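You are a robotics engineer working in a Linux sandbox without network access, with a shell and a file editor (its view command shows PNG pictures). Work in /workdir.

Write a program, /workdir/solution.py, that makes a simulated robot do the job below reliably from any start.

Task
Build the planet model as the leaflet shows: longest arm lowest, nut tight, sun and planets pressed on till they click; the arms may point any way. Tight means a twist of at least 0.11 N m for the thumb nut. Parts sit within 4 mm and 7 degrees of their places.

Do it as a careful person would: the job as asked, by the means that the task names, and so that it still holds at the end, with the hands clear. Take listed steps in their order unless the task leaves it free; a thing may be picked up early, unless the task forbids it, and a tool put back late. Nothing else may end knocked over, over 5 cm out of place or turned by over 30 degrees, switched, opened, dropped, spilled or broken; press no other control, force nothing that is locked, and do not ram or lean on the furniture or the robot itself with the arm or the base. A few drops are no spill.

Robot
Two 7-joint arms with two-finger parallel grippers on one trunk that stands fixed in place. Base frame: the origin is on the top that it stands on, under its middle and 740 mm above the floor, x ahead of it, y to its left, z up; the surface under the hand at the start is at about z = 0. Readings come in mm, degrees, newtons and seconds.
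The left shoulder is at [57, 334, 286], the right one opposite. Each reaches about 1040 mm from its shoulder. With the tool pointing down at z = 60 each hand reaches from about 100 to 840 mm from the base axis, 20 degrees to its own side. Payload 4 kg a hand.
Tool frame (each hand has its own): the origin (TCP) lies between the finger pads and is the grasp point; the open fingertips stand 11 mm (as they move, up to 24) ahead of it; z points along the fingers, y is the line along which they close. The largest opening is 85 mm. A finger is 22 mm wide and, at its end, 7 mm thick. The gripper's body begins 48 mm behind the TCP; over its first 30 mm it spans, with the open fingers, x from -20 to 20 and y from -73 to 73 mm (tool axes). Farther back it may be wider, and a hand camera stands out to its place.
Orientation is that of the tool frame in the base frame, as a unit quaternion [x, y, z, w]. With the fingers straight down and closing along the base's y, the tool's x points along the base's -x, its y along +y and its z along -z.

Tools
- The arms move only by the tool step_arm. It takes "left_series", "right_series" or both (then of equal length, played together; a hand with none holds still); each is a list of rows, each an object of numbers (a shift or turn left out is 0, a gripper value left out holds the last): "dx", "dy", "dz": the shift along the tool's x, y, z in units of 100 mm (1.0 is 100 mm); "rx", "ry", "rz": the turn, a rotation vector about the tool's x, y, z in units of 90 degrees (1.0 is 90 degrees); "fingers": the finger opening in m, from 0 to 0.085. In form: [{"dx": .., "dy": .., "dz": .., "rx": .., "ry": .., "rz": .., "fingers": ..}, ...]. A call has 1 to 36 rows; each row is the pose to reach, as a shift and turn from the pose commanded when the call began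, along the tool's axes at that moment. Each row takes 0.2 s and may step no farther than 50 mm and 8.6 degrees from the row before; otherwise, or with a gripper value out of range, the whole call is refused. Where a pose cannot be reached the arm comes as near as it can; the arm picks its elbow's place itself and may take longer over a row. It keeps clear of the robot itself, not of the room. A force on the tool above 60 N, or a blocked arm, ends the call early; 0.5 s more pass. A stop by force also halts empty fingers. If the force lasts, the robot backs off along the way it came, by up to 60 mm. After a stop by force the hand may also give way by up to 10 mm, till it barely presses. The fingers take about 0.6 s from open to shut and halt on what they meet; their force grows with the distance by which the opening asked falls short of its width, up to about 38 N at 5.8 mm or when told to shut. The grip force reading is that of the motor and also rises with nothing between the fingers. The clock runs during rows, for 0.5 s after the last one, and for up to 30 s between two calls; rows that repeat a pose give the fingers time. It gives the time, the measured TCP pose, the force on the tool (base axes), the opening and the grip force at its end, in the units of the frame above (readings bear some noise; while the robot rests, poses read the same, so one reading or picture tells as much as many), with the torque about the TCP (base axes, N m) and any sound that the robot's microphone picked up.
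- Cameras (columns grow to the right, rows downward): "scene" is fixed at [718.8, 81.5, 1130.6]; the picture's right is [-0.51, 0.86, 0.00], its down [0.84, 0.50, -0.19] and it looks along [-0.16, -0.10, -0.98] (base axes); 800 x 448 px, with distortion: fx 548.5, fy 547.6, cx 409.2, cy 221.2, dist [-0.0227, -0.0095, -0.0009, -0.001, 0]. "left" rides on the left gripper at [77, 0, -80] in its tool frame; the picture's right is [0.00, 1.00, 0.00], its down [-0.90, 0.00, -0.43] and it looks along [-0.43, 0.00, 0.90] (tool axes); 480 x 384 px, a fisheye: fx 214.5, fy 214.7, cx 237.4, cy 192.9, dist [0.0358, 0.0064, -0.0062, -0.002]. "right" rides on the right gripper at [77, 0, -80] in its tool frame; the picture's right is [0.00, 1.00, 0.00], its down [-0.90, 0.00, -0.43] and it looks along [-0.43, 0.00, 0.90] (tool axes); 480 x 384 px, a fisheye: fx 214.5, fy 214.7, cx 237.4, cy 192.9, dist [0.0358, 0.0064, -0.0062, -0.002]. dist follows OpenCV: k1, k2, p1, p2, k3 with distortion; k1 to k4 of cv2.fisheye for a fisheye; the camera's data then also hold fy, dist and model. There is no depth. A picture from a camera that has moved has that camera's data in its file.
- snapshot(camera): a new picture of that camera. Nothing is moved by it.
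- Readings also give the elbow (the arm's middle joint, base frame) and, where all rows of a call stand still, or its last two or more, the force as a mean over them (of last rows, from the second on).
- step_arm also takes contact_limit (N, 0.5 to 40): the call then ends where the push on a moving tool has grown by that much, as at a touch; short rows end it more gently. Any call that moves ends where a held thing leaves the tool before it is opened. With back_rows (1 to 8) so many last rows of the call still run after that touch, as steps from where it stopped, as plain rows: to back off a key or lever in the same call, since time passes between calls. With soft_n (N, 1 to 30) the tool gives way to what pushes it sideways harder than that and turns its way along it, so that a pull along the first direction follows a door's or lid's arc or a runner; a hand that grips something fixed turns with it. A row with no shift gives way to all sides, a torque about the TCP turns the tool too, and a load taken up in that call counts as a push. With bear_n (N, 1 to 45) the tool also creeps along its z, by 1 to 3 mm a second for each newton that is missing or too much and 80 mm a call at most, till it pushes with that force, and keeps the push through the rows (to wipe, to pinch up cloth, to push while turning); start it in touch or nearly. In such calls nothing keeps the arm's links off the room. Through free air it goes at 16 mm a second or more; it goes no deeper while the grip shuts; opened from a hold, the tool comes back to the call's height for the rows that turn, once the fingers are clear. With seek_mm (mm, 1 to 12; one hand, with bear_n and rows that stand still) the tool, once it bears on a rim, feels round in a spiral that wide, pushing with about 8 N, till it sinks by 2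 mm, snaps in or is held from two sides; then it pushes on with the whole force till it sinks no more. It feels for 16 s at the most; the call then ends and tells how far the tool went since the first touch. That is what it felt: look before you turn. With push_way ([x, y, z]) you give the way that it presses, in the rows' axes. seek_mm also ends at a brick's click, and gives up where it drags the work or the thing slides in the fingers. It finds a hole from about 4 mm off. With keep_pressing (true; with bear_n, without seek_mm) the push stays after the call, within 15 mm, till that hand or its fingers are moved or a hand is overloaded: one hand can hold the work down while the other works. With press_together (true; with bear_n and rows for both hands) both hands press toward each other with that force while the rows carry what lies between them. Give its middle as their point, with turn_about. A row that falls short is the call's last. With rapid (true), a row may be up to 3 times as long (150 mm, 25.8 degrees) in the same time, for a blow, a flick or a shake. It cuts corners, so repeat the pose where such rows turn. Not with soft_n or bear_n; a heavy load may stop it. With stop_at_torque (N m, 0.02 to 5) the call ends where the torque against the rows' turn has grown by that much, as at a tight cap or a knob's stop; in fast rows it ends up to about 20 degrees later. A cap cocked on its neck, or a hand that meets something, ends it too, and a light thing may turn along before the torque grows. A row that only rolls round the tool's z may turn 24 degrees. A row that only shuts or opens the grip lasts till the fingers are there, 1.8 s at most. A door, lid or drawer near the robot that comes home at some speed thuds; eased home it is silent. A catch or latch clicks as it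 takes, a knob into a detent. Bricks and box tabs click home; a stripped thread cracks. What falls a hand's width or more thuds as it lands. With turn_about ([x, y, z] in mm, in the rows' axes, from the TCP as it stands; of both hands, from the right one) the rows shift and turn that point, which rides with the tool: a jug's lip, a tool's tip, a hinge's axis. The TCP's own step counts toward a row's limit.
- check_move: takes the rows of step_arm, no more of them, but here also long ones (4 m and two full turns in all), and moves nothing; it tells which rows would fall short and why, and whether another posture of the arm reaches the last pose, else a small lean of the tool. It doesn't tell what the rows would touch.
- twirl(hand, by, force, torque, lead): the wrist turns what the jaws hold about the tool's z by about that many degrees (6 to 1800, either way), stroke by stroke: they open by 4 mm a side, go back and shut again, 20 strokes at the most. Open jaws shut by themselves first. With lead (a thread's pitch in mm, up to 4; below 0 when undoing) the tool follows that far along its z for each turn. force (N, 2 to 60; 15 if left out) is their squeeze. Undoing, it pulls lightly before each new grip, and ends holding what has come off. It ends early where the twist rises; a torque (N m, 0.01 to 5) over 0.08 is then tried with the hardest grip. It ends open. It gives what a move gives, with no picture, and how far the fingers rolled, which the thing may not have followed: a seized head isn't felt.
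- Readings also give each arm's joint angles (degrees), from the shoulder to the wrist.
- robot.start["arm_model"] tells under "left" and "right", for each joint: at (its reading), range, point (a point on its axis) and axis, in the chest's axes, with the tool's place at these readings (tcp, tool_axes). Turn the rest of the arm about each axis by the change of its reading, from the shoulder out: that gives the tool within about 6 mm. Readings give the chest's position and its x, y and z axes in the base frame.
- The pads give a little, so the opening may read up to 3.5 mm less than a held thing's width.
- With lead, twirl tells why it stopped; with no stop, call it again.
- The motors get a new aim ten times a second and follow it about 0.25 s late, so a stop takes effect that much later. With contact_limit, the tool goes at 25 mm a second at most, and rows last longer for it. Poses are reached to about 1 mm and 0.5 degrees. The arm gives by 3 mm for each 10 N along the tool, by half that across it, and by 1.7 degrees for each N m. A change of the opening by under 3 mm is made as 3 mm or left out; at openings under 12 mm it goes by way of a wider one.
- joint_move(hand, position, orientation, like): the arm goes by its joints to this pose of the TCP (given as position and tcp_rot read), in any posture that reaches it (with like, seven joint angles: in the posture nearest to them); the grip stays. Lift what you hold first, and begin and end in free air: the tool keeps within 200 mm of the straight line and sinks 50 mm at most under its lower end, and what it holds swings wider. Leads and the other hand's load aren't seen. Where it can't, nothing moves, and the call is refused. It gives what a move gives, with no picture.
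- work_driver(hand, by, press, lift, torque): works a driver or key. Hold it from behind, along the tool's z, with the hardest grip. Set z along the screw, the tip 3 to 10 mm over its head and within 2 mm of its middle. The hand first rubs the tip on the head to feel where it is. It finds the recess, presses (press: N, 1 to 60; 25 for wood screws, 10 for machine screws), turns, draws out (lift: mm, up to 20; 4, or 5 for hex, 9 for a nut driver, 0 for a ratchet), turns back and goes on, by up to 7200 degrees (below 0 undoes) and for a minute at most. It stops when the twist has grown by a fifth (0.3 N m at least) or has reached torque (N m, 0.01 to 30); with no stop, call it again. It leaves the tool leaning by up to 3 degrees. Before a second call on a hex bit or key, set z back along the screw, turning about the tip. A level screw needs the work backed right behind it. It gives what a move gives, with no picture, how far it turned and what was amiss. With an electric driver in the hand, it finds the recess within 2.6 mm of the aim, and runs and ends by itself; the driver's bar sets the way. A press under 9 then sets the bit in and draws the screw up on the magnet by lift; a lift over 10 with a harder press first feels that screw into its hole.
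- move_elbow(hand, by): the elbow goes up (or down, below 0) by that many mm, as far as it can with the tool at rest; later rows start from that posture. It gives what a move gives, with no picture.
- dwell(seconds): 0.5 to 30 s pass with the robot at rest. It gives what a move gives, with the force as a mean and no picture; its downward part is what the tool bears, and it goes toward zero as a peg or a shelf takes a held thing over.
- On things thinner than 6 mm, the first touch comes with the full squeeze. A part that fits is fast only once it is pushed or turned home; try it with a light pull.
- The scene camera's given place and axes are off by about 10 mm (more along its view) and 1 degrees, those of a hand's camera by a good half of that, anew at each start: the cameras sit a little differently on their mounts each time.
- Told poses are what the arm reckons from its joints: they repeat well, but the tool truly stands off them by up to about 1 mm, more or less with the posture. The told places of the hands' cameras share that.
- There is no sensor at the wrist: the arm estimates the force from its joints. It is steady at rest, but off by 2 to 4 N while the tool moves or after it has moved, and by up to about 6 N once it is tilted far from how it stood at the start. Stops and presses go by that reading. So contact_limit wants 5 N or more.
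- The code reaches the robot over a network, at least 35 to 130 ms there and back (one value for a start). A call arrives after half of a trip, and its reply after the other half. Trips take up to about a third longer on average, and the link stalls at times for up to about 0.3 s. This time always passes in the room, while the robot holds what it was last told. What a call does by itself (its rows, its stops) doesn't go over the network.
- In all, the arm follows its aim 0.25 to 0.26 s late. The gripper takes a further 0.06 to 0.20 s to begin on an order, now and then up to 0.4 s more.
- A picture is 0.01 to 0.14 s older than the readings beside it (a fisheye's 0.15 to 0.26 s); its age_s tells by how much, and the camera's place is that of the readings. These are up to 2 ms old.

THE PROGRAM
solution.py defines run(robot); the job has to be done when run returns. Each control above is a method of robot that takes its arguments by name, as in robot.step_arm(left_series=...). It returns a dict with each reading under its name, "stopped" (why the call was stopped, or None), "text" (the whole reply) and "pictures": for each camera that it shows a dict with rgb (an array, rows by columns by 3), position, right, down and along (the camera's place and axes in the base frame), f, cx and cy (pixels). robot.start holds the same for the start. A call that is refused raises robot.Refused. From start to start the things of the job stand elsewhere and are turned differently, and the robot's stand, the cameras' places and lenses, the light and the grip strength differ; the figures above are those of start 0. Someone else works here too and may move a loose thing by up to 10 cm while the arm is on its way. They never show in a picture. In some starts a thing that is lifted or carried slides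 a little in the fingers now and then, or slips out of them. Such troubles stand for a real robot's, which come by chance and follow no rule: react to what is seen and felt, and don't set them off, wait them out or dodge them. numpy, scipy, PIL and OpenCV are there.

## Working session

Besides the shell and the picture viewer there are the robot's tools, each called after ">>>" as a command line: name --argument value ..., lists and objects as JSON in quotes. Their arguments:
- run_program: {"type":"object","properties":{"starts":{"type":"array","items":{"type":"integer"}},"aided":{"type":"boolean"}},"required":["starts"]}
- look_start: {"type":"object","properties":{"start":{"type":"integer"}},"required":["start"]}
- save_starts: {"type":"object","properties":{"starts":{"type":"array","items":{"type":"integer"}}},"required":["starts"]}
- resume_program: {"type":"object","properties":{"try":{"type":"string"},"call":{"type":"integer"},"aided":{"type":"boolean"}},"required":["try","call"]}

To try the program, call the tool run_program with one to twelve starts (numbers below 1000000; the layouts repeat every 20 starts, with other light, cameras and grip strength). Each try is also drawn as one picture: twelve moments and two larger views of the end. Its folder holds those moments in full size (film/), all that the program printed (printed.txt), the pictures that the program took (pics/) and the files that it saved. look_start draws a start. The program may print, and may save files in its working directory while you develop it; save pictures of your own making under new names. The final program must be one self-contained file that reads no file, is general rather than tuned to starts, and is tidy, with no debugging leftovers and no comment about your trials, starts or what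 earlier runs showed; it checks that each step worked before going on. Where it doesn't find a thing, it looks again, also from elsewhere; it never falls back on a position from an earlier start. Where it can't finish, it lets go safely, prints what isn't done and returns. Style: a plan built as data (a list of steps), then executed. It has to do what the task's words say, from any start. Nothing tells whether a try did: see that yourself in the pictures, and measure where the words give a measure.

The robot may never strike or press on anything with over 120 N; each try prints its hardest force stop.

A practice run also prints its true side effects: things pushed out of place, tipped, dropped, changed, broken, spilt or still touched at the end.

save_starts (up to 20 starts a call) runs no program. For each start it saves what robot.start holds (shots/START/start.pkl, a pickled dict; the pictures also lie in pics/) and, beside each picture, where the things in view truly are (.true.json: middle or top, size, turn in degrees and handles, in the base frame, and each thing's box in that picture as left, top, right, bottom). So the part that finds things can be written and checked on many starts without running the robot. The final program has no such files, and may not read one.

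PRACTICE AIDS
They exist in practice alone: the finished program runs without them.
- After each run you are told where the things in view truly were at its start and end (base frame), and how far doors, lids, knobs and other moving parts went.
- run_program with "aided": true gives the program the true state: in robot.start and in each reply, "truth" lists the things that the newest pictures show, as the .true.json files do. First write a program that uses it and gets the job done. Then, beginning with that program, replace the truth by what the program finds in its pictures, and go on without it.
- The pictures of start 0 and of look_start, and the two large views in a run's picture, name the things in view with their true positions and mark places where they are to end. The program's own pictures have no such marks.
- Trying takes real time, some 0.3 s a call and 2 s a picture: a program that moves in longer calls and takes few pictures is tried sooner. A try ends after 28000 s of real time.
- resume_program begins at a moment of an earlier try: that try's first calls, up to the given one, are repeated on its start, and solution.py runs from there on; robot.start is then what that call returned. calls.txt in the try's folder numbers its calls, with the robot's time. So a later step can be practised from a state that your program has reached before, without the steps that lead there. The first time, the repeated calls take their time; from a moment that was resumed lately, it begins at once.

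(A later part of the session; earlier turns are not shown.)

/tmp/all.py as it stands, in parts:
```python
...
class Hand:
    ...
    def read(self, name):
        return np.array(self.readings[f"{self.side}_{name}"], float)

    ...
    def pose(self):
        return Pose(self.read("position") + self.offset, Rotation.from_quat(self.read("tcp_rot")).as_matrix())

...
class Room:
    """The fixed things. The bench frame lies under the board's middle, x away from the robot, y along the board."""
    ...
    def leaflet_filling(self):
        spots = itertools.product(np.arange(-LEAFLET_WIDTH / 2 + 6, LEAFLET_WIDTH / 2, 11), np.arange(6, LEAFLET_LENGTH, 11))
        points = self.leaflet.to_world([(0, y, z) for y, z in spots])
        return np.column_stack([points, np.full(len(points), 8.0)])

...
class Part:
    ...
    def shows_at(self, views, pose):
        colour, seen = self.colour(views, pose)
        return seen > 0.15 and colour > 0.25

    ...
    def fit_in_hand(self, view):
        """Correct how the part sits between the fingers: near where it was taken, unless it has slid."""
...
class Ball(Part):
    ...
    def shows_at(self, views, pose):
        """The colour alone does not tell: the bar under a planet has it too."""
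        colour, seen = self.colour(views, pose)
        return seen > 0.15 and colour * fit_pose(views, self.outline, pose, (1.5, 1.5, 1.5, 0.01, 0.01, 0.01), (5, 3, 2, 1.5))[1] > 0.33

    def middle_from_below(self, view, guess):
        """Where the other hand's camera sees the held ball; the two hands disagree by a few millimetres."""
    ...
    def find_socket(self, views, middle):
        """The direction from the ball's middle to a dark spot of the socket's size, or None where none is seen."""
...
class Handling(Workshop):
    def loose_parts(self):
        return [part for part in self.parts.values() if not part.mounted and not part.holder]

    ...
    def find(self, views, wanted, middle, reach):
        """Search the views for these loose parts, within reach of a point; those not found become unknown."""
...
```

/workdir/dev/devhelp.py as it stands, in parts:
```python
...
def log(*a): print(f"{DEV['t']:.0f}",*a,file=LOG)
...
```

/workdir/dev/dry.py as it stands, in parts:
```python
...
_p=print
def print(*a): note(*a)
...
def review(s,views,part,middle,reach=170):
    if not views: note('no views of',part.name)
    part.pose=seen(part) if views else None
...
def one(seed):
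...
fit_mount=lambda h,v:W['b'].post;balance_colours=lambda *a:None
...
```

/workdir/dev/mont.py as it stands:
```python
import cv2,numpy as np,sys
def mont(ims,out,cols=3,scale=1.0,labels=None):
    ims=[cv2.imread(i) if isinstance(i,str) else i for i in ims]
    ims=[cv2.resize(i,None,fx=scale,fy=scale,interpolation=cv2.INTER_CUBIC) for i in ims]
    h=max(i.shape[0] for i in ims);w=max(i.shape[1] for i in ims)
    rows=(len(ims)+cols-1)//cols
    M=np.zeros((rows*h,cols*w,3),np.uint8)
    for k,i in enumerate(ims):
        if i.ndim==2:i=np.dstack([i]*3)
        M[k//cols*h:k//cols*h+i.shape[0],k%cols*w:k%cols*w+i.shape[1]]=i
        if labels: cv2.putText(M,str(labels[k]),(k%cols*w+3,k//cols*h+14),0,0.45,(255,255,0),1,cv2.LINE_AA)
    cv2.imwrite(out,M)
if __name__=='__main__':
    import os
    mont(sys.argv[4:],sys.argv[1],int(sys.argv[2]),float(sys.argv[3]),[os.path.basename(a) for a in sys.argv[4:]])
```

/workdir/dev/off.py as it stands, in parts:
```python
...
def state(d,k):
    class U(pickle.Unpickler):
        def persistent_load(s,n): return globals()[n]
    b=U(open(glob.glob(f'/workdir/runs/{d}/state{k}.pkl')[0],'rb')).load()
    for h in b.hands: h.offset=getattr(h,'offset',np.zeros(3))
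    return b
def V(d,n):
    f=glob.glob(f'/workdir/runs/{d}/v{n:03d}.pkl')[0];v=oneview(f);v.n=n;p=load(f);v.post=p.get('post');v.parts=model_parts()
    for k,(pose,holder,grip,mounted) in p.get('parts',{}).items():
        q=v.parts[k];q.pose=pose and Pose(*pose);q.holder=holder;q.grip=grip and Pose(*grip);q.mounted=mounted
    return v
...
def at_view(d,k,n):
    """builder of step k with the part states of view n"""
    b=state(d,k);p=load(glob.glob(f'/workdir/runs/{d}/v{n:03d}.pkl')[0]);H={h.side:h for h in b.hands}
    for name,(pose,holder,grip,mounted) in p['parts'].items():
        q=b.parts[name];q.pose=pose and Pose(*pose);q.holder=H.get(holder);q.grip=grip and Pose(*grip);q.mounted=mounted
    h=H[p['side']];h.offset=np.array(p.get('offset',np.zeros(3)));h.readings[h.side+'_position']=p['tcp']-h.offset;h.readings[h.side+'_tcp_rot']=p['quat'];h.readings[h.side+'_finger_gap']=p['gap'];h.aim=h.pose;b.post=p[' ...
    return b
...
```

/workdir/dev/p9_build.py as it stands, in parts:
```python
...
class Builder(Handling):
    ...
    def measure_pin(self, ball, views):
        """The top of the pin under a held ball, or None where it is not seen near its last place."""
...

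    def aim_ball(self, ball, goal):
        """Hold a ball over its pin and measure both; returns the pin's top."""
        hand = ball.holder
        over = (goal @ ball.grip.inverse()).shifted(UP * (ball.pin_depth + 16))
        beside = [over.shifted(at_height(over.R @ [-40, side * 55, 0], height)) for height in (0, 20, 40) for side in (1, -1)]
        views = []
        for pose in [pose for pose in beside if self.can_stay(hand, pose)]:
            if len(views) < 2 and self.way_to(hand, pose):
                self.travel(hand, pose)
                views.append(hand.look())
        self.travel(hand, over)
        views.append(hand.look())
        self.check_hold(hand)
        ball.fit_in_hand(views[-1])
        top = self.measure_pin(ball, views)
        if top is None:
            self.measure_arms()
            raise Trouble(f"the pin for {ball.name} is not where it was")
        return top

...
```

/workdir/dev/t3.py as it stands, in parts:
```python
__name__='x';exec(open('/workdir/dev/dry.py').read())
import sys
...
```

```bash
cd /workdir/dev; for f in p[0-9]*_*.py; do awk 'length>120{print FILENAME":"NR": "$0}' $f; done
```

```text
p2_kin.py:112:         """Poses from a to b: in a straight line if that is short and needs hardly a turn, else as the joints turn evenly."""
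p3_parts.py:70:     near = [arc(end, UP, radius, eye, 0.85 * math.degrees(math.acos(radius / off)), 16) for end in (-face, face) if off > 1.5 * radius]
p4_view.py:35:             cv2.fillConvexPoly(self.shown, cv2.convexHull(self.project(self.tool.to_world(box)).round().astype(np.int32)), 0)
p4_view.py:104:         return pixels + offset[:, None] * normals, normals, np.where(np.isnan(colours[:, len(steps) // 2, 0]), np.nan, weight)
p4_view.py:152:     merit = [unit(view.eye - point)[2] ** 4 / norm(view.eye - point) * np.isfinite(view.tones(around)).mean() ** 2 for view in views]
p4_view.py:185:     kernel = (np.clip(outer + 0.5 - radius, 0, 1) - (np.clip(inner + 0.5 - radius, 0, 1) if inner else 0)).astype(np.float32)
p5_room.py:53:     score = np.roll(long_edges, 26, 0).clip(0) * np.roll(-long_edges, -26, 0).clip(0) * cv2.blur(along_strip, (1, 36)).clip(0)
p5_room.py:80:         numbers = least_squares(disagreement, numbers, loss="soft_l1", f_scale=2, args=([find_pad(views, side) for side in sides],)).x
p5_room.py:98:         mat = (cv2.blur(likeness(plan_picture(views, grid), (0, 0, 0), (0.3, 0.06, 0.06)), (3, 3)) > 0.5).astype(np.uint8)
p5_room.py:137:         spots = itertools.product(np.arange(-LEAFLET_WIDTH / 2 + 6, LEAFLET_WIDTH / 2, 11), np.arange(6, LEAFLET_LENGTH, 11))
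p6_model.py:13:     """The table and the board, or else the dial, seen from above at several heights, without the things that are known."""
p6_model.py:24:         self.likely = ((local > room.table[0]) & (local < room.table[1])).all(-1) * np.interp(off_board, (140, 200), (1.0, 0.6))
p6_model.py:53:         score = contrast(middle, round_it) * np.isfinite(middle[..., 0]) * disc(likeness(tones, (-0.15, 0, 0), (0.5, 0.08, 0.08)), 6.5, 9.5) ** 3
p6_model.py:72:     return [np.roll(image, shift, (0, 1)) for shift in whole_numbers(circle(np.zeros(3), UP, distance / PLAN_STEP, 12)[0][:, :2])]
p6_model.py:110:         return seen_share(views, lambda eye: circle(pose.p, eye - pose.p, 0.55 * self.radius, 16)[0], self.tone, self.spread)
p6_model.py:118:         tones = plan.tones(min((9, 13, 24), key=lambda height: abs(height - self.half_height * (2 if self.hole else 1))))
p6_model.py:150:         candidates = [(score * (1.4 if self.last_seen is not None and norm(rough.p - self.last_seen) < 12 else 1), rough)
p6_model.py:151:                       for score, rough in self.candidates(plan) if all(norm(rough.p - spot) > 10 for spot in self.not_at)]
p6_model.py:164:             tries = [fit_pose([view], self.outline, guess.shifted(view.tool.R[:, 2] * slid), spread * (2.5, 1, 4, 1, 1, 1, 1),
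p6_model.py:177:         """Ways to take the part as (cost, the tool's pose, width): across its hole, and as nearly along it as can be."""
p6_model.py:184:                     cost = left_over + 0.25 * abs(pitch) + 0.25 * offset ** 2 + 1.5 * (self.depth - depth) + 20 * (depth < 3)
p6_model.py:208:         return seen > 0.15 and colour * fit_pose(views, self.outline, pose, (1.5, 1.5, 1.5, 0.01, 0.01, 0.01), (5, 3, 2, 1.5))[1] > 0.33
p6_model.py:216:         fits = [fit_pose([view.uncovered()], body, Pose(start), (2, 2, 2, 0.01, 0.01, 0.01), (6, 4, 3, 2)) for start in starts]
p6_model.py:223:         directions = np.column_stack([np.sqrt(1 - height ** 2) * np.cos(angle), np.sqrt(1 - height ** 2) * np.sin(angle), height])
p6_model.py:232:             inside, outside = (area @ np.where(seen, light, 0) / np.maximum(area @ seen.astype(float), 1) for area in (spot, round_it))
p6_model.py:280:         on_edge = [Pose(pose.p + UP * (self.radius - self.half_height), turn(90 * heading(angle))) for angle in range(0, 180, 30)]
p6_model.py:284:         """A flat ring stays flat. The fit counts for less if it leans, or if the hole would have to show dark and doesn't."""
p6_model.py:295:         return super().shows_at(views, pose) and fit_pose(views, self.outline, pose, (1, 1, 1.5, 0.01, 0.01, 0.01), (3, 2, 1.5))[1] > 0.44
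p6_model.py:322:         return joined(drum_outline(HUB_RADIUS - 0.25, self.half_height - 0.3, self.hole, eye), self.bar_outline(eye, HUB_RADIUS + 3))
p6_model.py:328:         return joined(rod_outline(root, foot, 3, eye, int(norm(root - foot) / 3)), rod_outline(foot + UP, cap, 2, eye, 4),
p6_model.py:349:         lines = np.array([[(x, y, 0) for x in np.linspace(HUB_RADIUS + 4, self.reach + 4, 30)] for y in (-3, 3, -10, 10)])
p6_model.py:369:         leans = [(level, 0) for level in (0, 0.5, 1)[:1 + 2 * (norm(tilt) > 2)]] + [(0, pitch) for pitch in (12, -12, 24, -24)]
p6_model.py:391:     parts += [(RingedBall if name == "Saturn" else Ball)(name, planet[0], *planet[2:]) for name, planet in planets.items()]
p7_shop.py:9:     ahead = np.array([77 - distance * math.sin(math.radians(back)), aside, distance * math.cos(math.radians(back)) - 80])
p7_shop.py:34:         parts = [part.filling() for part in self.parts.values() if part.pose and not part.holder and part not in without]
p7_shop.py:107:         return next((way for way in self.ways(hand, goal) if self.is_free(hand, way, max(hand.gap, gap or 0), mind_other)), None)
p7_shop.py:150:         for pitch, farther, swing in itertools.product((0, 20, 40, -20), (0, 40, 100), (0, 45, -45, 90, -90, 140, -140)):
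p7_shop.py:153:                 pose, gap = viewing_pose(point, distance + farther, axes, aside=aside), None if self.held_by(hand) else 85
p8_skills.py:41:         self.pegs = self.pegs[np.abs(self.room.bench.to_local(self.pegs[:, :3]) - self.room.bench.to_local(middle)).max(1) > reach / 2]
p8_skills.py:43:             plan = Plan(views, self.room, np.concatenate([self.obstacles(), self.base_filling(DIAL_RADIUS)]), middle, reach)
p8_skills.py:68:                  if other is part or not other.pose or norm(other.pose.p - middle) < reach and self.is_gone(views, other)]
p8_skills.py:74:             views = [view for aside in (-70, 70) for view in self.look_at(at_height(part.last_seen, 0), 300, aside=aside)]
p8_skills.py:79:                 views += [view for angle in range(distance, distance + 360, 90) for view in self.look_at(self.post + 70 * heading(angle), distance)]
p8_skills.py:92:             views = [view for aside in (-50, 50) for view in self.look_at(before.p, 165, hands, yaw, aside) or self.look_at(before.p, 165)]
p8_skills.py:129:             cost += 25 * sum(turned(pose.R, poor.R) < 25 and norm((pose.p - poor.p)[:2]) < 12 for poor in part.poor_grips)
p8_skills.py:131:             if cost >= best or min(self.gripper_room(tight, width, others), self.gripper_room(tight, width + OPENING, everything)) < 0:
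p8_skills.py:135:                 total = cost + handicap[hand] + (turned(pose.R, hand.pose.R) if norm(hand.pose.p - pose.p) < 200 else 180) / 30
p8_skills.py:139:                     if slack > 2 and total < best and min(self.gripper_room(backed(pose, by), width + OPENING, everything) for by in (15, 30, 45)) > 0:
p8_skills.py:209:             looking, axes = frame @ Pose((0, side * 60, 0), tool_axes(side * 90, 90)), frame.R @ tool_axes(-side * 90, 80)
p8_skills.py:212:                     for hand, pose, gap in ((holder, showing, None), (viewer, looking, 85), (viewer, backed(looking, 110), 85)))
p8_skills.py:231:             ball.grip, ball.stood_upright = Pose(ball.grip.p, turn_onto(UP, unit(at_height(axis + [1e-3, 0, 0], max(axis[2], 0.0))))), False
p8_skills.py:243:             lowest_part, lowest_finger = (balls[:, 2] - balls[:, 3]).min(), (box_points(gripper_boxes(part.width + 4)) @ R.T)[..., 2].min()
p8_skills.py:251:         spots = plan_grid(self.room.bench, 35 - self.room.board[:2], self.room.board[:2] - 35, 35, BOARD_TOP).reshape(-1, 3)
p8_skills.py:254:         roomy = np.minimum.reduce([apart.min(1) * 3, apart[:, obstacles[:, 2] > 20].min(1), self.room.wall_distance(spots) - 40,
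p8_skills.py:256:         awkward = sum((np.abs(np.linalg.norm(spots - either.links.column, axis=1) - 510) - 130).clip(0) for either in self.hands)
p8_skills.py:278:                     and self.can_stay(hand, pose.shifted(UP * 30), room=15) and self.way_to(hand, pose.shifted(UP * 15))):
p9_build.py:18:         views = [view.without(np.concatenate([self.obstacles()] + [part.filling(view.tool @ part.grip) for part in self.held_by(view.hand)]))
p9_build.py:62:         """For each way round, the least turn (if any) that takes an arm out of a grasp's way, as the pushing finger's poses."""
p9_build.py:73:             return Pose(at_height(frame.to_world([arm.reach, -sense * (girth + 7 + away), 0]), height + tip_reach(0)), tool_axes(angle + yaw))
p9_build.py:82:                         if (all(self.gripper_room(pose, 0, others) > 0 and self.arm_room(hand, pose) > 4 for pose in poses)
p9_build.py:89:         return min(self.gripper_room(backed(grasp.pose, by), grasp.width + OPENING, balls) for by in (8, 25, 45, 90)) > 2.5
p9_build.py:104:         arms = sorted(self.mounted_arms(), key=lambda arm: np.linalg.norm(self.overhang(arm)[:, :2] - part.pose.p[:2], axis=1).min())
p9_build.py:166:                 goals.append((min(*clear, 65) + sum(np.minimum(clear, 90)) / 10 + 4 * min(better, 15) + 8 * (worse > 8), goal))
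p9_build.py:210:             above = [other.filling() for other in self.parts.values() if other.mounted and other.pose.p[2] > part.pose.p[2] + 5]
p9_build.py:211:             if views and part.shows_at([view.without(np.concatenate(above + [np.zeros((1, 4))])) for view in views], part.pose):
p9_build.py:218:         if not part.pose and not part.holder and part.last_seen is not None and norm((part.last_seen - self.pin_of(part))[:2]) < 80:
p9_build.py:275:         seen, quality = fit_pose(views, arm.pin_outline, Pose(top, arm.pose.R), (play, 3, 0.3, 0.5, 0.5, 1), (8, 5, 3, 1.5), arm.pose.R)
p9_build.py:282:         beside = [over.shifted(at_height(over.R @ [-40, side * 55, 0], height)) for height in (0, 20, 40) for side in (1, -1)]
p9_build.py:312:         """Lower a held ball from just above its pin, feeling round if need be; tells whether the pin went into the socket."""
p9_build.py:362:         for swing, lean, hand in itertools.product((0, 30, -30, 60, -60, 90, -90), (-20, 20, -30, 30), self.nearer_hands(self.post - ball.pose.p)):
p9_build.py:365:             if self.gripper_room(pose, 8, beside) > 0 and all(self.can_stay(hand, backed(pose, by), 8 + OPENING, 0) for by in (0, 20, 45)):
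p9_build.py:401:             self.push(ball, min(self.hands, key=lambda hand: (not self.pressing_pose(hand, ball), norm(hand.pose.p - ball.pose.p))))
```

```bash
cd /workdir/dev; cat dry.py; cat dry.sh; cat /tmp/stock.py; cat off.py
```

```text
# dry run of the planner with a kinematic fake robot: python3 dry.py seeds... (seed%20 = layout; seed>=20 adds random moves and tilts)
exec(open('/workdir/dev/off.py').read())
import inspect,io
ST=pickle.load(open('/workdir/dev/states.pkl','rb'));VERB=os.environ.get('V')
W={}
def note(*a):
    W['notes'].append(f"[{W['step']}] "+' '.join(map(str,a)))
    if VERB: _p('%.0f'%W['r'].t,*a)
_p=print
def print(*a): note(*a)
def dbg(*a):
    if VERB: _p('%.0f'%W['r'].t,'   ',*a)
def caller(*names):
    f=sys._getframe(1)
    while f:
        if f.f_code.co_name in names: return f
        f=f.f_back
FAC=np.array([0,39,55,121,153])
def settle(part,pose,up=False):
    ax=pose.R[:,2];t=angle_between(ax,UP);fl=float(W['b'].room.floor_height(pose.p,4*up))
    if isinstance(part,Arm): return Pose(at_height(pose.p,fl+4.55),turn(UP*bearing(pose.R[:,0])))
    if isinstance(part,RingedBall): n=0 if t<25 else 35 if t<90 else 145
    elif isinstance(part,Ball): n=FAC[np.abs(FAC-t).argmin()]
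    else: n=0 if t<50 else 180 if t>130 else 90
    h=part.radius if isinstance(part,Ring) and n==90 else part.half_height
    return Pose(at_height(pose.p,fl+h),turn(unit(np.cross(UP,ax)+1e-9)*(n-t))@pose.R)
class Fake:
    class Refused(Exception): pass
    def __init__(s,n):
        s.start=pickle.load(open(f'/workdir/shots/{n}/start.pkl','rb'));s.t=0;s.q={};s.gap={};s.L={};s.held={};s.cmd={}
        for x in('left','right'): s.q[x]=np.array(s.start[x+'_joint angles'],float);s.gap[x]=85;s.L[x]=Linkage(s.start,x);s.cmd[x]=s.L[x].forward(s.q[x])[0]
    def reply(s,**k):
        r=dict(stopped=None,t=s.t)
        for x in s.q:
            P=s.cmd[x];r.update({x+'_position':P.p,x+'_tcp_rot':Rotation.from_matrix(P.R).as_quat(),x+'_finger_gap':s.gap[x],x+'_ft_force':np.zeros(3),x+'_joint angles':s.q[x],x+'_elbow':s.L[x].forward(s.q[x])[1][3]})
        r.update(k);return r
    def track(s,x,pose):
        q=s.q[x].copy();L=s.L[x]
        for _ in range(8):
            now,pts,ax=L.forward(q);miss=np.r_[pose.p-now.p,np.radians(rotvec_of(pose.R@now.R.T))*300]
            if norm(miss)<0.5: break
            J=np.hstack([np.cross(ax,now.p-pts),ax*300]).T
            q=np.clip(q+np.degrees(J.T@np.linalg.solve(J@J.T+30*np.eye(6),miss)),[-175,-126,-175,2,-175,-117,-175],[175,126,175,145,175,117,175])
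        s.q[x]=q;s.cmd[x]=pose;b=W['b'];M=W['min']
        def low(k,v):
            if v<M.get(k,(1e9,))[0]: M[k]=(round(v),W['step']+(str(pose.p.round())+str(q.round())+x[0] if k in os.environ.get('K','') else ''))
        low('j6',q[5]);low('miss',-norm(miss));low('wall',b.room.wall_distance(L.middle_line(q)[:-5]).min())
        if not caller('inspect_socket'): low('arms',np.linalg.norm(s.L['left'].middle_line(s.q['left'])[:,None]-s.L['right'].middle_line(s.q['right']),axis=-1).min())
    def step_arm(s,left_series=None,right_series=None,**o):
        x='left' if left_series else 'right';rows=left_series or right_series;P0=prev=s.cmd[x];s.t+=0.6+0.2*len(rows);out={}
        assert len(rows)<=36
        for r in rows:
            P=P0@Pose(np.array([r['dx'],r['dy'],r['dz']])*100,turn(np.array([r['rx'],r['ry'],r['rz']])*90))
            if norm(P.p-prev.p)>50 or turned(P.R,prev.R)>8.6: raise s.Refused('row too long')
            s.track(x,P);prev=P
        b=W['b'];T=W['T']
        if 'contact_limit' in o:
            f=caller('thread_on','seat','push','pick','set_down','holding_post');up={'thread_on':2.5,'seat':8 if o['contact_limit']==6 else 0,'push':12}.get(f and f.f_code.co_name)
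            if up: s.track(x,s.cmd[x].shifted(UP*up));out['stopped']='touch'
        if 'bear_n' in o:
            ball=caller('press_till_click','seat').f_locals['ball']
            if o['bear_n']>=W['need'].setdefault(ball.name,W['rng'].uniform(10,26)): out['heard']='snap'
        if 'fingers' in rows[-1]:
            g=rows[-1]['fingers']*1000;s.gap[x]=g
            if g==0 and caller('pick'):
                v=caller('pick').f_locals;part=v['part'];s.gap[x]=v['width'];s.held[x]=part,s.cmd[x].inverse()@T[part.name];W['picks'][part.name]=W['picks'].get(part.name,0)+1
                dbg('pick',part.name,x,'cost %.0f'%v['grasp'].cost,'at',T[part.name].p.round(),'tilt %.0f lean %.0f w%.0f'%(angle_between(T[part.name].R[:,2],UP),angle_between(s.cmd[x].R[:,2],-UP),v['width']))
            elif x in s.held:
                part,grip=s.held.pop(x);P=s.cmd[x]@grip;T[part.name]=settle(part,P) if caller('set_down') else P
        return s.reply(**out)
    def dwell(s,seconds): s.t+=seconds;return s.reply()
    def move_elbow(s,hand,by):
        q=s.L[hand].solve(s.cmd[hand]);s.t+=1.5
        if q is not None: s.q[hand]=q
        return s.reply()
    def joint_move(s,hand,position,orientation,like): s.q[hand]=np.array(like);s.cmd[hand]=Pose(position,Rotation.from_quat(orientation).as_matrix());s.t+=4;return s.reply()
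    def twirl(s,hand,**k): s.t+=200;s.gap[hand]=36;return s.reply(**{'stopped':'rose to the torque','fingers rolled':10})
class FV:
    def __init__(s,h): s.hand=h;s.tool=h.pose;s.eye=s.tool.to_world([77,0,-80])
    def without(s,b): return s
def look(h): h.robot.t+=0.8;return FV(h)
Hand.look=look
def truth(part):
    for x,(p,g) in W['r'].held.items():
        if p is part: return W['r'].cmd[x]@g
    return W['T'][part.name]
def seen(part):
    P=W['T'][part.name];return Pose(P.p) if type(part) is Ball else P
def review(s,views,part,middle,reach=170):
    if not views: note('no views of',part.name)
    part.pose=seen(part) if views else None
Handling.review=review;Handling.is_gone=lambda *a:False
Part.fit_once=Ring.fit_once=lambda s,v,p,r:(p,1)
def fih(s,v):
    if isinstance(s,Arm):
        r=W['r'];x=s.holder.side;g=s.holder.pose.inverse()@truth(s);R=turn([0,W['rng'].uniform(-4,2),0]);c=np.array([0,0,20.]);s.grip=Pose(c+R@(g.p-c),R@g.R)
    return 1
Part.fit_in_hand=fih
def fs(s,views,middle):
    P=truth(s);d=-P.R[:,2]
    return d if any(angle_between(d,v.eye-P.p)<68 for v in views) else None
Ball.find_socket=fs;Ball.middle_from_below=lambda s,v,g:g
def fit_pose(views,outline,pose,*a): return pose,1
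Builder.measure_post=lambda s,v:0
def ma(s):
    if not [v for a in(-60,60) for v in s.look_at(s.post+UP*PIN_TOP,220,aside=a)]: note('no view of arms')
Builder.measure_arms=ma;Builder.confirm=lambda *a:None
def one(seed):
    n=seed%20;S=ST[n];r=Fake(n);b=Builder(r);rng=np.random.default_rng(seed);room=Room.__new__(Room);vars(room).update(S['room'])
    room.bench,room.leaflet=Pose(*room.bench),Pose(*room.leaflet);b.room,b.post,b.pegs=room,S['post'],S['pegs']
    W.update(r=r,b=b,rng=rng,notes=[],min={},step='start',need={},picks={},T={});T=W['T'];t0=time.time()
    for k,p in b.parts.items(): p.pose=S['parts'][k] and Pose(*S['parts'][k])
    def move(p,far):
        for _ in range(300):
            base=p.pose or Pose(b.post+UP*15);c=settle(p,base.shifted(rng.uniform(0.3,1)*far*heading(rng.uniform(0,360))))
            B=p.filling(c);ob=b.obstacles(without=[p])
            if (np.abs(room.bench.to_local(B[:,:3])[:,:2])<room.board[:2]-5).all() and b.load_room(B+[0,0,15,0],ob+[0,0,15,0])>8 and (np.linalg.norm(B[:,:2]-b.post[:2],axis=1)-B[:,3]).min()>97: p.pose=c;return
    for k,p in b.parts.items():
        if p.pose and p.pose.p[0]<0: p.pose=None
        if not p.pose: move(p,300)
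        if k in S['truth'] and S['truth'][k][2]<3 or angle_between(p.pose.R[:,2],UP)<5: p.pose=settle(p,p.pose,p.pose.p[2]-p.half_height>4)
        b.ground(p)
        if seed>=20 and rng.random()<0.3: move(p,100)
    for k,p in b.parts.items():
        T[k]=p.pose
        if type(p) is Ball:
            t=S['truth'][k][2] if k in S['truth'] else 153 if n in{'Venus':(2,10,14,18),'Mercury':(1,3,9,14,18),'sun':(13,18,19)}.get(k,()) else 0
            if seed>=20 and rng.random()<0.15: t=rng.choice(FAC)
            T[k]=Pose(p.pose.p,turn(t*heading(rng.uniform(0,360))))
    for h in b.hands: h.swing_to(Pose(at_height(h.pose.p,350),tool_axes(b.outward(h,h.pose.p))))
    b.choose_parking()
    def stock(b):
        for h in b.hands:
            c=len(b.calibrate(h));v=len(b.survey(h))
            if c<6 or v<4: note(h.side,'cal',c,'survey',v)
    ok=True
    for words,action,names in [('stock',stock,())]+PLAN[1:]:
        W['step']=names[0] if names else 'stock';dbg(words)
        if not carry_out(b,action,names): ok=False;break
    W['step']='end';b.clear_hands()
    _p(seed,'OK' if ok else 'FAIL','t%.0f cpu%.0f'%(r.t,time.time()-t0),{k:v for k,v in W['picks'].items() if v>1},' '.join(f'{k}={v[0]}({v[1]})' for k,v in W['min'].items()),flush=True)
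    for x in list(dict.fromkeys(W['notes']))[:5]: _p('      ',x)
fit_mount=lambda h,v:W['b'].post;balance_colours=lambda *a:None
if __name__=='__main__':
    for a in sys.argv[1:]: one(int(a))
#!/bin/bash
# dry.sh from to
cd /workdir/dev; export OMP_NUM_THREADS=1
python3 dry.py $(seq $1 2 $2) > /tmp/d1.txt 2>&1 & python3 dry.py $(seq $(($1+1)) 2 $2) > /tmp/d2.txt 2>&1; wait; cat /tmp/d1.txt /tmp/d2.txt | cut -c1-230
exec(open('/tmp/ringset.py').read().split("if __name__")[0])
for d in sorted(glob.glob('/workdir/runs/'+sys.argv[1])):
    n=os.path.basename(d);s=int(n.split('start')[1])%20;t0=time.time()
    b=builder(n,0);old={k:p.pose for k,p in b.parts.items()}
    L=open(d+'/log.txt').read().split('STEP 0')[0];N=max(map(int,re.findall(r'view (\d+)',L)))
    views=[V(n,i) for i in range(N+1)];H={h.side:h for h in b.hands}
    for v in views: h=H[v.hand.side];v.hand.mount_error,v.hand.mat_tone,v.hand.offset=h.mount_error,h.mat_tone,h.offset
    for p in b.parts.values(): p.pose=p.last_seen=None
    b.pegs=np.zeros((0,4));b.find(views,b.loose_parts(),b.post,1400)
    T=truepos(truths([type('T',(),{'truth':json.load(open(f'/workdir/shots/{s}/pics/000_scene.true.json'))['things']})]))
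    out=[]
    for k,p in b.parts.items():
        if not p.pose: out.append(k+' NONE'+('(was none)' if not old[k] else ''));continue
        if k in T:
            e=norm((p.pose.p-T[k][0])[:2]);a=wrap(bearing(p.pose.R[:,0])-T[k][1]) if 'arm' in k else 0
            if e>6 or abs(a)>6: out.append('%s e%.0f a%.0f'%(k,e,a))
        elif not old[k] or norm(old[k].p-p.pose.p)>3: out.append('%s %s was %s'%(k,p.pose.p.round(),old[k] and old[k].p.round()))
    print(n,out,'%.0fs'%(time.time()-t0),flush=True)
# offline harness
import pickle,json,glob,sys,os,time
import numpy as np;sys.path.insert(0,"/workdir/dev")
for f in sorted(glob.glob('/workdir/dev/p[0-9]*_*.py')): exec(compile(open(f).read(),f,'exec'))
from mont import mont
MAT=np.array([4.55,-0.07,0.02])
class FH:
    def __init__(s,side): s.side=side;s.mount_error=np.zeros(6);s.mat_tone=MAT;s.tool_from_camera=None;s.offset=np.zeros(3);s.aim=Pose([0,0,0])
def mkview(h,pic,p,q,gap):
    h.offset=np.array(pic.get("offset",np.zeros(3)));h.pose=Pose(p-h.offset,Rotation.from_quat(q).as_matrix());h.gap=gap;return View(h,pic)
def startviews(s):
    S=pickle.load(open(f'/workdir/shots/{s}/start.pkl','rb'))
    return [mkview(FH(x),S['pictures'][x],S[x+'_position'],S[x+'_tcp_rot'],85) for x in('left','right')],json.load(open(f'/workdir/shots/{s}/pics/000_scene.true.json'))['things']
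def untone(t):
    t=np.nan_to_num(t+MAT,nan=0);g=t[...,0]-(t[...,1]+t[...,2])/3
    return np.clip(np.exp(np.stack([g+t[...,2],g,g+t[...,1]],-1))-6,0,255).astype(np.uint8)
def roompic(room,views,step=2.5):
    grid=plan_grid(room.bench,(-500,-750),(350,750),step,4);im=untone(plan_picture(views,grid)).copy()
    px=lambda P:tuple(((room.bench.to_local(P)[[1,0]]+[750,500])/step).round().astype(int).tolist())
    B=room.bench.to_world
    cv2.rectangle(im,px(B(-room.board)),px(B(room.board)),(0,255,0));cv2.rectangle(im,px(B([*room.table[0],0])),px(B([*room.table[1],0])),(255,0,0))
    cv2.line(im,px(room.leaflet.to_world([0,-215,0])),px(room.leaflet.to_world([0,215,0])),(0,0,255))
    return im,px
def load(f):
    p=pickle.load(open(f,'rb'))
    if isinstance(p,dict) and 'rgb' in p and np.ndim(p['rgb'])<3: p['rgb']=cv2.imdecode(p['rgb'],1)
    return p
def state(d,k):
    class U(pickle.Unpickler):
        def persistent_load(s,n): return globals()[n]
    b=U(open(glob.glob(f'/workdir/runs/{d}/state{k}.pkl')[0],'rb')).load()
    for h in b.hands: h.offset=getattr(h,'offset',np.zeros(3))
    return b
def V(d,n):
    f=glob.glob(f'/workdir/runs/{d}/v{n:03d}.pkl')[0];v=oneview(f);v.n=n;p=load(f);v.post=p.get('post');v.parts=model_parts()
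    for k,(pose,holder,grip,mounted) in p.get('parts',{}).items():
        q=v.parts[k];q.pose=pose and Pose(*pose);q.holder=holder;q.grip=grip and Pose(*grip);q.mounted=mounted
    return v
view=V
def runviews(d,tags=None,final=True):
    d=glob.glob(f'/workdir/runs/{d}')[0];H={x:FH(x) for x in('left','right')};V=[]
    for f in sorted(glob.glob(d+'/v*.pkl')):
        p=load(f);h=H[p['side']];h.mount_error=p['mount'];h.mat_tone=p['mat']
        if tags and not any(p['tag'].startswith(t) for t in tags): continue
        v=mkview(h,p,p['tcp'],p['quat'],p['gap']);v.tag=p['tag'];v.truth=p['truth'];v.n=int(f[-7:-4]);v.gap=p['gap'];V.append(v)
    return V,H
def oneview(f,mount=None,side='left'):
    p=load(f);h=FH(p.get('side',side));h.mount_error=np.array(p['mount'] if mount is None else mount);h.mat_tone=p.get('mat',MAT)
    v=mkview(h,p,p['tcp'],p['quat'],p['gap']);v.tag=p.get('tag');v.truth=p['truth'];v.gap=p['gap'];return v
def zoom(v,c,w,size=480,pts=(),gain=1.0):
    c=v.project(np.array(c,float)) if len(c)==3 else np.array(c,float);k=size/w
    M=np.array([[k,0,size/2-k*c[0]],[0,k,size/2-k*c[1]]]);im=cv2.warpAffine(np.clip(v.rgb[...,::-1]*float(gain),0,255).astype(np.uint8),M,(size,size),flags=cv2.INTER_CUBIC)
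    for j,P in enumerate(pts):
        for u in v.project(np.asarray(P,float).reshape(-1,3)): cv2.circle(im,tuple(((u-c)*k+size/2).round().astype(int).tolist()),1,[(0,255,0),(0,0,255),(255,0,255),(255,255,0)][j%4],-1)
    return im
XR=np.array([2.54,-5.43,-13.13,0.25,0.28,-0.1]);XL=np.array([-1.46,4.22,9.54,0.73,-0.41,-0.86])
def rundir(s): return os.path.basename(sorted(glob.glob(f'/workdir/runs/02[012]_start{s}'))[0])
def truths(V):
    T={}
    for v in V:
        for t in v.truth or []:
            n=t['name']
            if 'arm' in n: n='arm%d'%round(t['size'][0]) if 'size' in t else n
            T[n]=t
    return T
np.set_printoptions(suppress=True,linewidth=200)
def layout(s):
    C=load('/workdir/dev/cals.pkl');V,H=runviews(rundir(s))
    for x in H: H[x].mount_error=C[s,x][0]
    post=(C[s,'left'][1]+C[s,'right'][1])/2;f=f'/tmp/room{s}.pkl'
    room=Room.__new__(Room);vars(room).update(load(f)[0])
    return V,room,post,truths(V)
ARMLEN={236:'Neptune',212:'Uranus',181:'Saturn',147:'Jupiter',123:'Mars',104:'Earth',85:'Venus',67:'Mercury'}
def truepos(T):
    out={}
    for k,t in T.items():
        c=np.array(t['centre'])
        if k.startswith('arm'):
            L=int(k[3:]);p=c-(L/2-25)*heading(t['yaw']);p[2]=c[2]-t['size'][2]/2;out[ARMLEN[L]+' arm']=(p,t['yaw'],t['tilt'])
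        elif 'ball' in k: out[k.split()[1].capitalize()]=(c,t['yaw'],t['tilt'])
        elif 'collar' in k: out['collar']=(c,t['yaw'],t['tilt'])
        else: out[k]=(c,t['yaw'],t['tilt'])
    return out

def dialballs(post):
    g=[(x,y,DIAL_TOP-6,8) for x in range(-80,81,8) for y in range(-80,81,8) if x*x+y*y<80**2]+[(0,0,z,5) for z in range(28,141,4)]
    return np.array(g,float)+[*post,0]

def at_view(d,k,n):
    """builder of step k with the part states of view n"""
    b=state(d,k);p=load(glob.glob(f'/workdir/runs/{d}/v{n:03d}.pkl')[0]);H={h.side:h for h in b.hands}
    for name,(pose,holder,grip,mounted) in p['parts'].items():
        q=b.parts[name];q.pose=pose and Pose(*pose);q.holder=H.get(holder);q.grip=grip and Pose(*grip);q.mounted=mounted
    h=H[p['side']];h.offset=np.array(p.get('offset',np.zeros(3)));h.readings[h.side+'_position']=p['tcp']-h.offset;h.readings[h.side+'_tcp_rot']=p['quat'];h.readings[h.side+'_finger_gap']=p['gap'];h.aim=h.pose;b.post=p['post']
    return b
def why(b,hand,pose):
    q=hand.links.solve(pose)
    if q is None: return 'noIK'
    L=hand.links.middle_line(q)
    return 'q%s slack%.0f wall%.0f low%.0f other%.0f'%(q.round(),hand.links.slack(q)-3,b.room.wall_distance(L[:-4]).min()-75,L[:-4,2].min()-90,np.linalg.norm(L[:,None]-b.resting[b.other(hand)][1],axis=-1).min()-180)
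```

```bash
cd /workdir/dev; cat > reg1.py <<'E'
exec(open('/workdir/dev/dry.py').read().split("if __name__")[0])
import hashlib
H=hashlib.md5()
for name in('step_arm','joint_move','twirl'):
    def wrapf(f):
        def g(s,*a,**k):
            H.update(repr(k).encode());return f(s,*a,**k)
        return g
    setattr(Fake,name,wrapf(getattr(Fake,name)))
for a in sys.argv[1:]: one(int(a));_p(H.hexdigest())
E
cat > reg2.py <<'E'
exec(open('/workdir/dev/off.py').read())
import re,hashlib
def hs(*x): return hashlib.md5(repr([np.round(np.array(a,float),4).tolist() for a in x]).encode()).hexdigest()[:8]
n='035_start123';d='/workdir/runs/'+n
b=state(n,0);L=open(d+'/log.txt').read();N=max(map(int,re.findall(r'view (\d+)',L.split('STEP 0')[0])))
views=[V(n,i) for i in range(N+1)];H={h.side:h for h in b.hands}
cal=[v for v in views if v.hand.side=='left'][2:9];h=cal[0].hand
for v in cal: v.hand=h
h.mount_error=np.zeros(6);h.offset=np.zeros(3);print('mount',hs(fit_mount(h,cal),h.mount_error))
views=[V(n,i) for i in range(N+1)]
for v in views: h=H[v.hand.side];v.hand.mount_error,v.hand.mat_tone,v.hand.offset=h.mount_error,h.mat_tone,h.offset
r=Room(views,b.post,b.room.columns);print('room',hs(r.bench.p,r.board,r.table,r.leaflet.p,r.leaflet_filling()))
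for p in b.parts.values(): p.pose=p.last_seen=None
b.pegs=np.zeros((0,4));b.find(views,b.loose_parts(),b.post,1400)
print('find',hs(b.pegs,*[p.pose.p for p in b.parts.values() if p.pose],*[p.pose.R for p in b.parts.values() if p.pose]))
b.review(views,b.parts['nut'],b.parts['nut'].pose.p);print('review',hs(b.pegs,b.parts['nut'].pose.p))
M=max(map(int,re.findall(r'view (\d+)',L)));out={}
for i in range(N+1,M,2):
    v=V(n,i);w=v.tag.split();name=' '.join(w[1:])
    if name not in v.parts: continue
    p=v.parts[name]
    if w[0]=='confirm' and p.pose: out.setdefault('shows',[]).append(p.shows_at([v],p.pose))
    if w[0] in('thread_on','aim_ball') and p.holder==v.hand.side:
        p.taken=p.grip.p+[0,0,2];out.setdefault('hand',[]).extend([p.fit_in_hand(v),*p.grip.p])
        if w[0]=='aim_ball':
            bb=at_view(n,0,i);v.hand=[h for h in bb.hands if h.side==v.hand.side][0];t=bb.measure_pin(bb.parts[name],[v]);out.setdefault('pin',[]).extend([0] if t is None else t)
    if w[0]=='locate' and isinstance(p,Ball) and p.pose:
        s=p.find_socket([v],p.pose.p);out.setdefault('sock',[]).extend([0] if s is None else s);out['sock'].extend(p.middle_from_below(v,p.pose.p))
for k,x in out.items(): print(k,len(x),hs(x))
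E
export OMP_NUM_THREADS=1; (time python3 reg1.py 0 13 25 34 > /tmp/r1_old.txt 2>&1) 2>&1 | grep real & (time python3 reg2.py > /tmp/r2_old.txt 2>&1) 2>&1 | grep real; wait; cat /tmp/r1_old.txt /tmp/r2_old.txt | cut -c1-200
```

```text
real	0m35.791s
real	2m43.255s
0 OK t1443 cpu30 {} j6=16(stock) miss=0(end) wall=87(Earth) arms=131(Uranus)
d514b2055e3fbbbcffb6f43d995af28c
13 OK t1458 cpu33 {'sun': 3} j6=13(Uranus arm) miss=0(end) wall=87(Earth) arms=131(Uranus)
adabcf9894934055341be1c92efb188f
25 OK t1765 cpu38 {'Venus': 3, 'Jupiter': 3, 'sun': 2} j6=5(Saturn arm) miss=0(end) wall=74(stock) arms=131(Uranus)
4e873c66dc3cb37edc5fc0094baa1c90
34 OK t2001 cpu61 {'Mercury': 4, 'Venus': 3, 'Earth': 3, 'Neptune': 2} j6=13(Uranus arm) miss=0(end) wall=56(stock) arms=131(Neptune)
60422925c9e3a66d60825ae57cc1e50b
mount db084b08
room 43789e36
find 17c22dd8
review a719977b
hand 96 e6811c5a
shows 7 72a12978
sock 88 b8654a38
pin 42 5ebb3bb3
```

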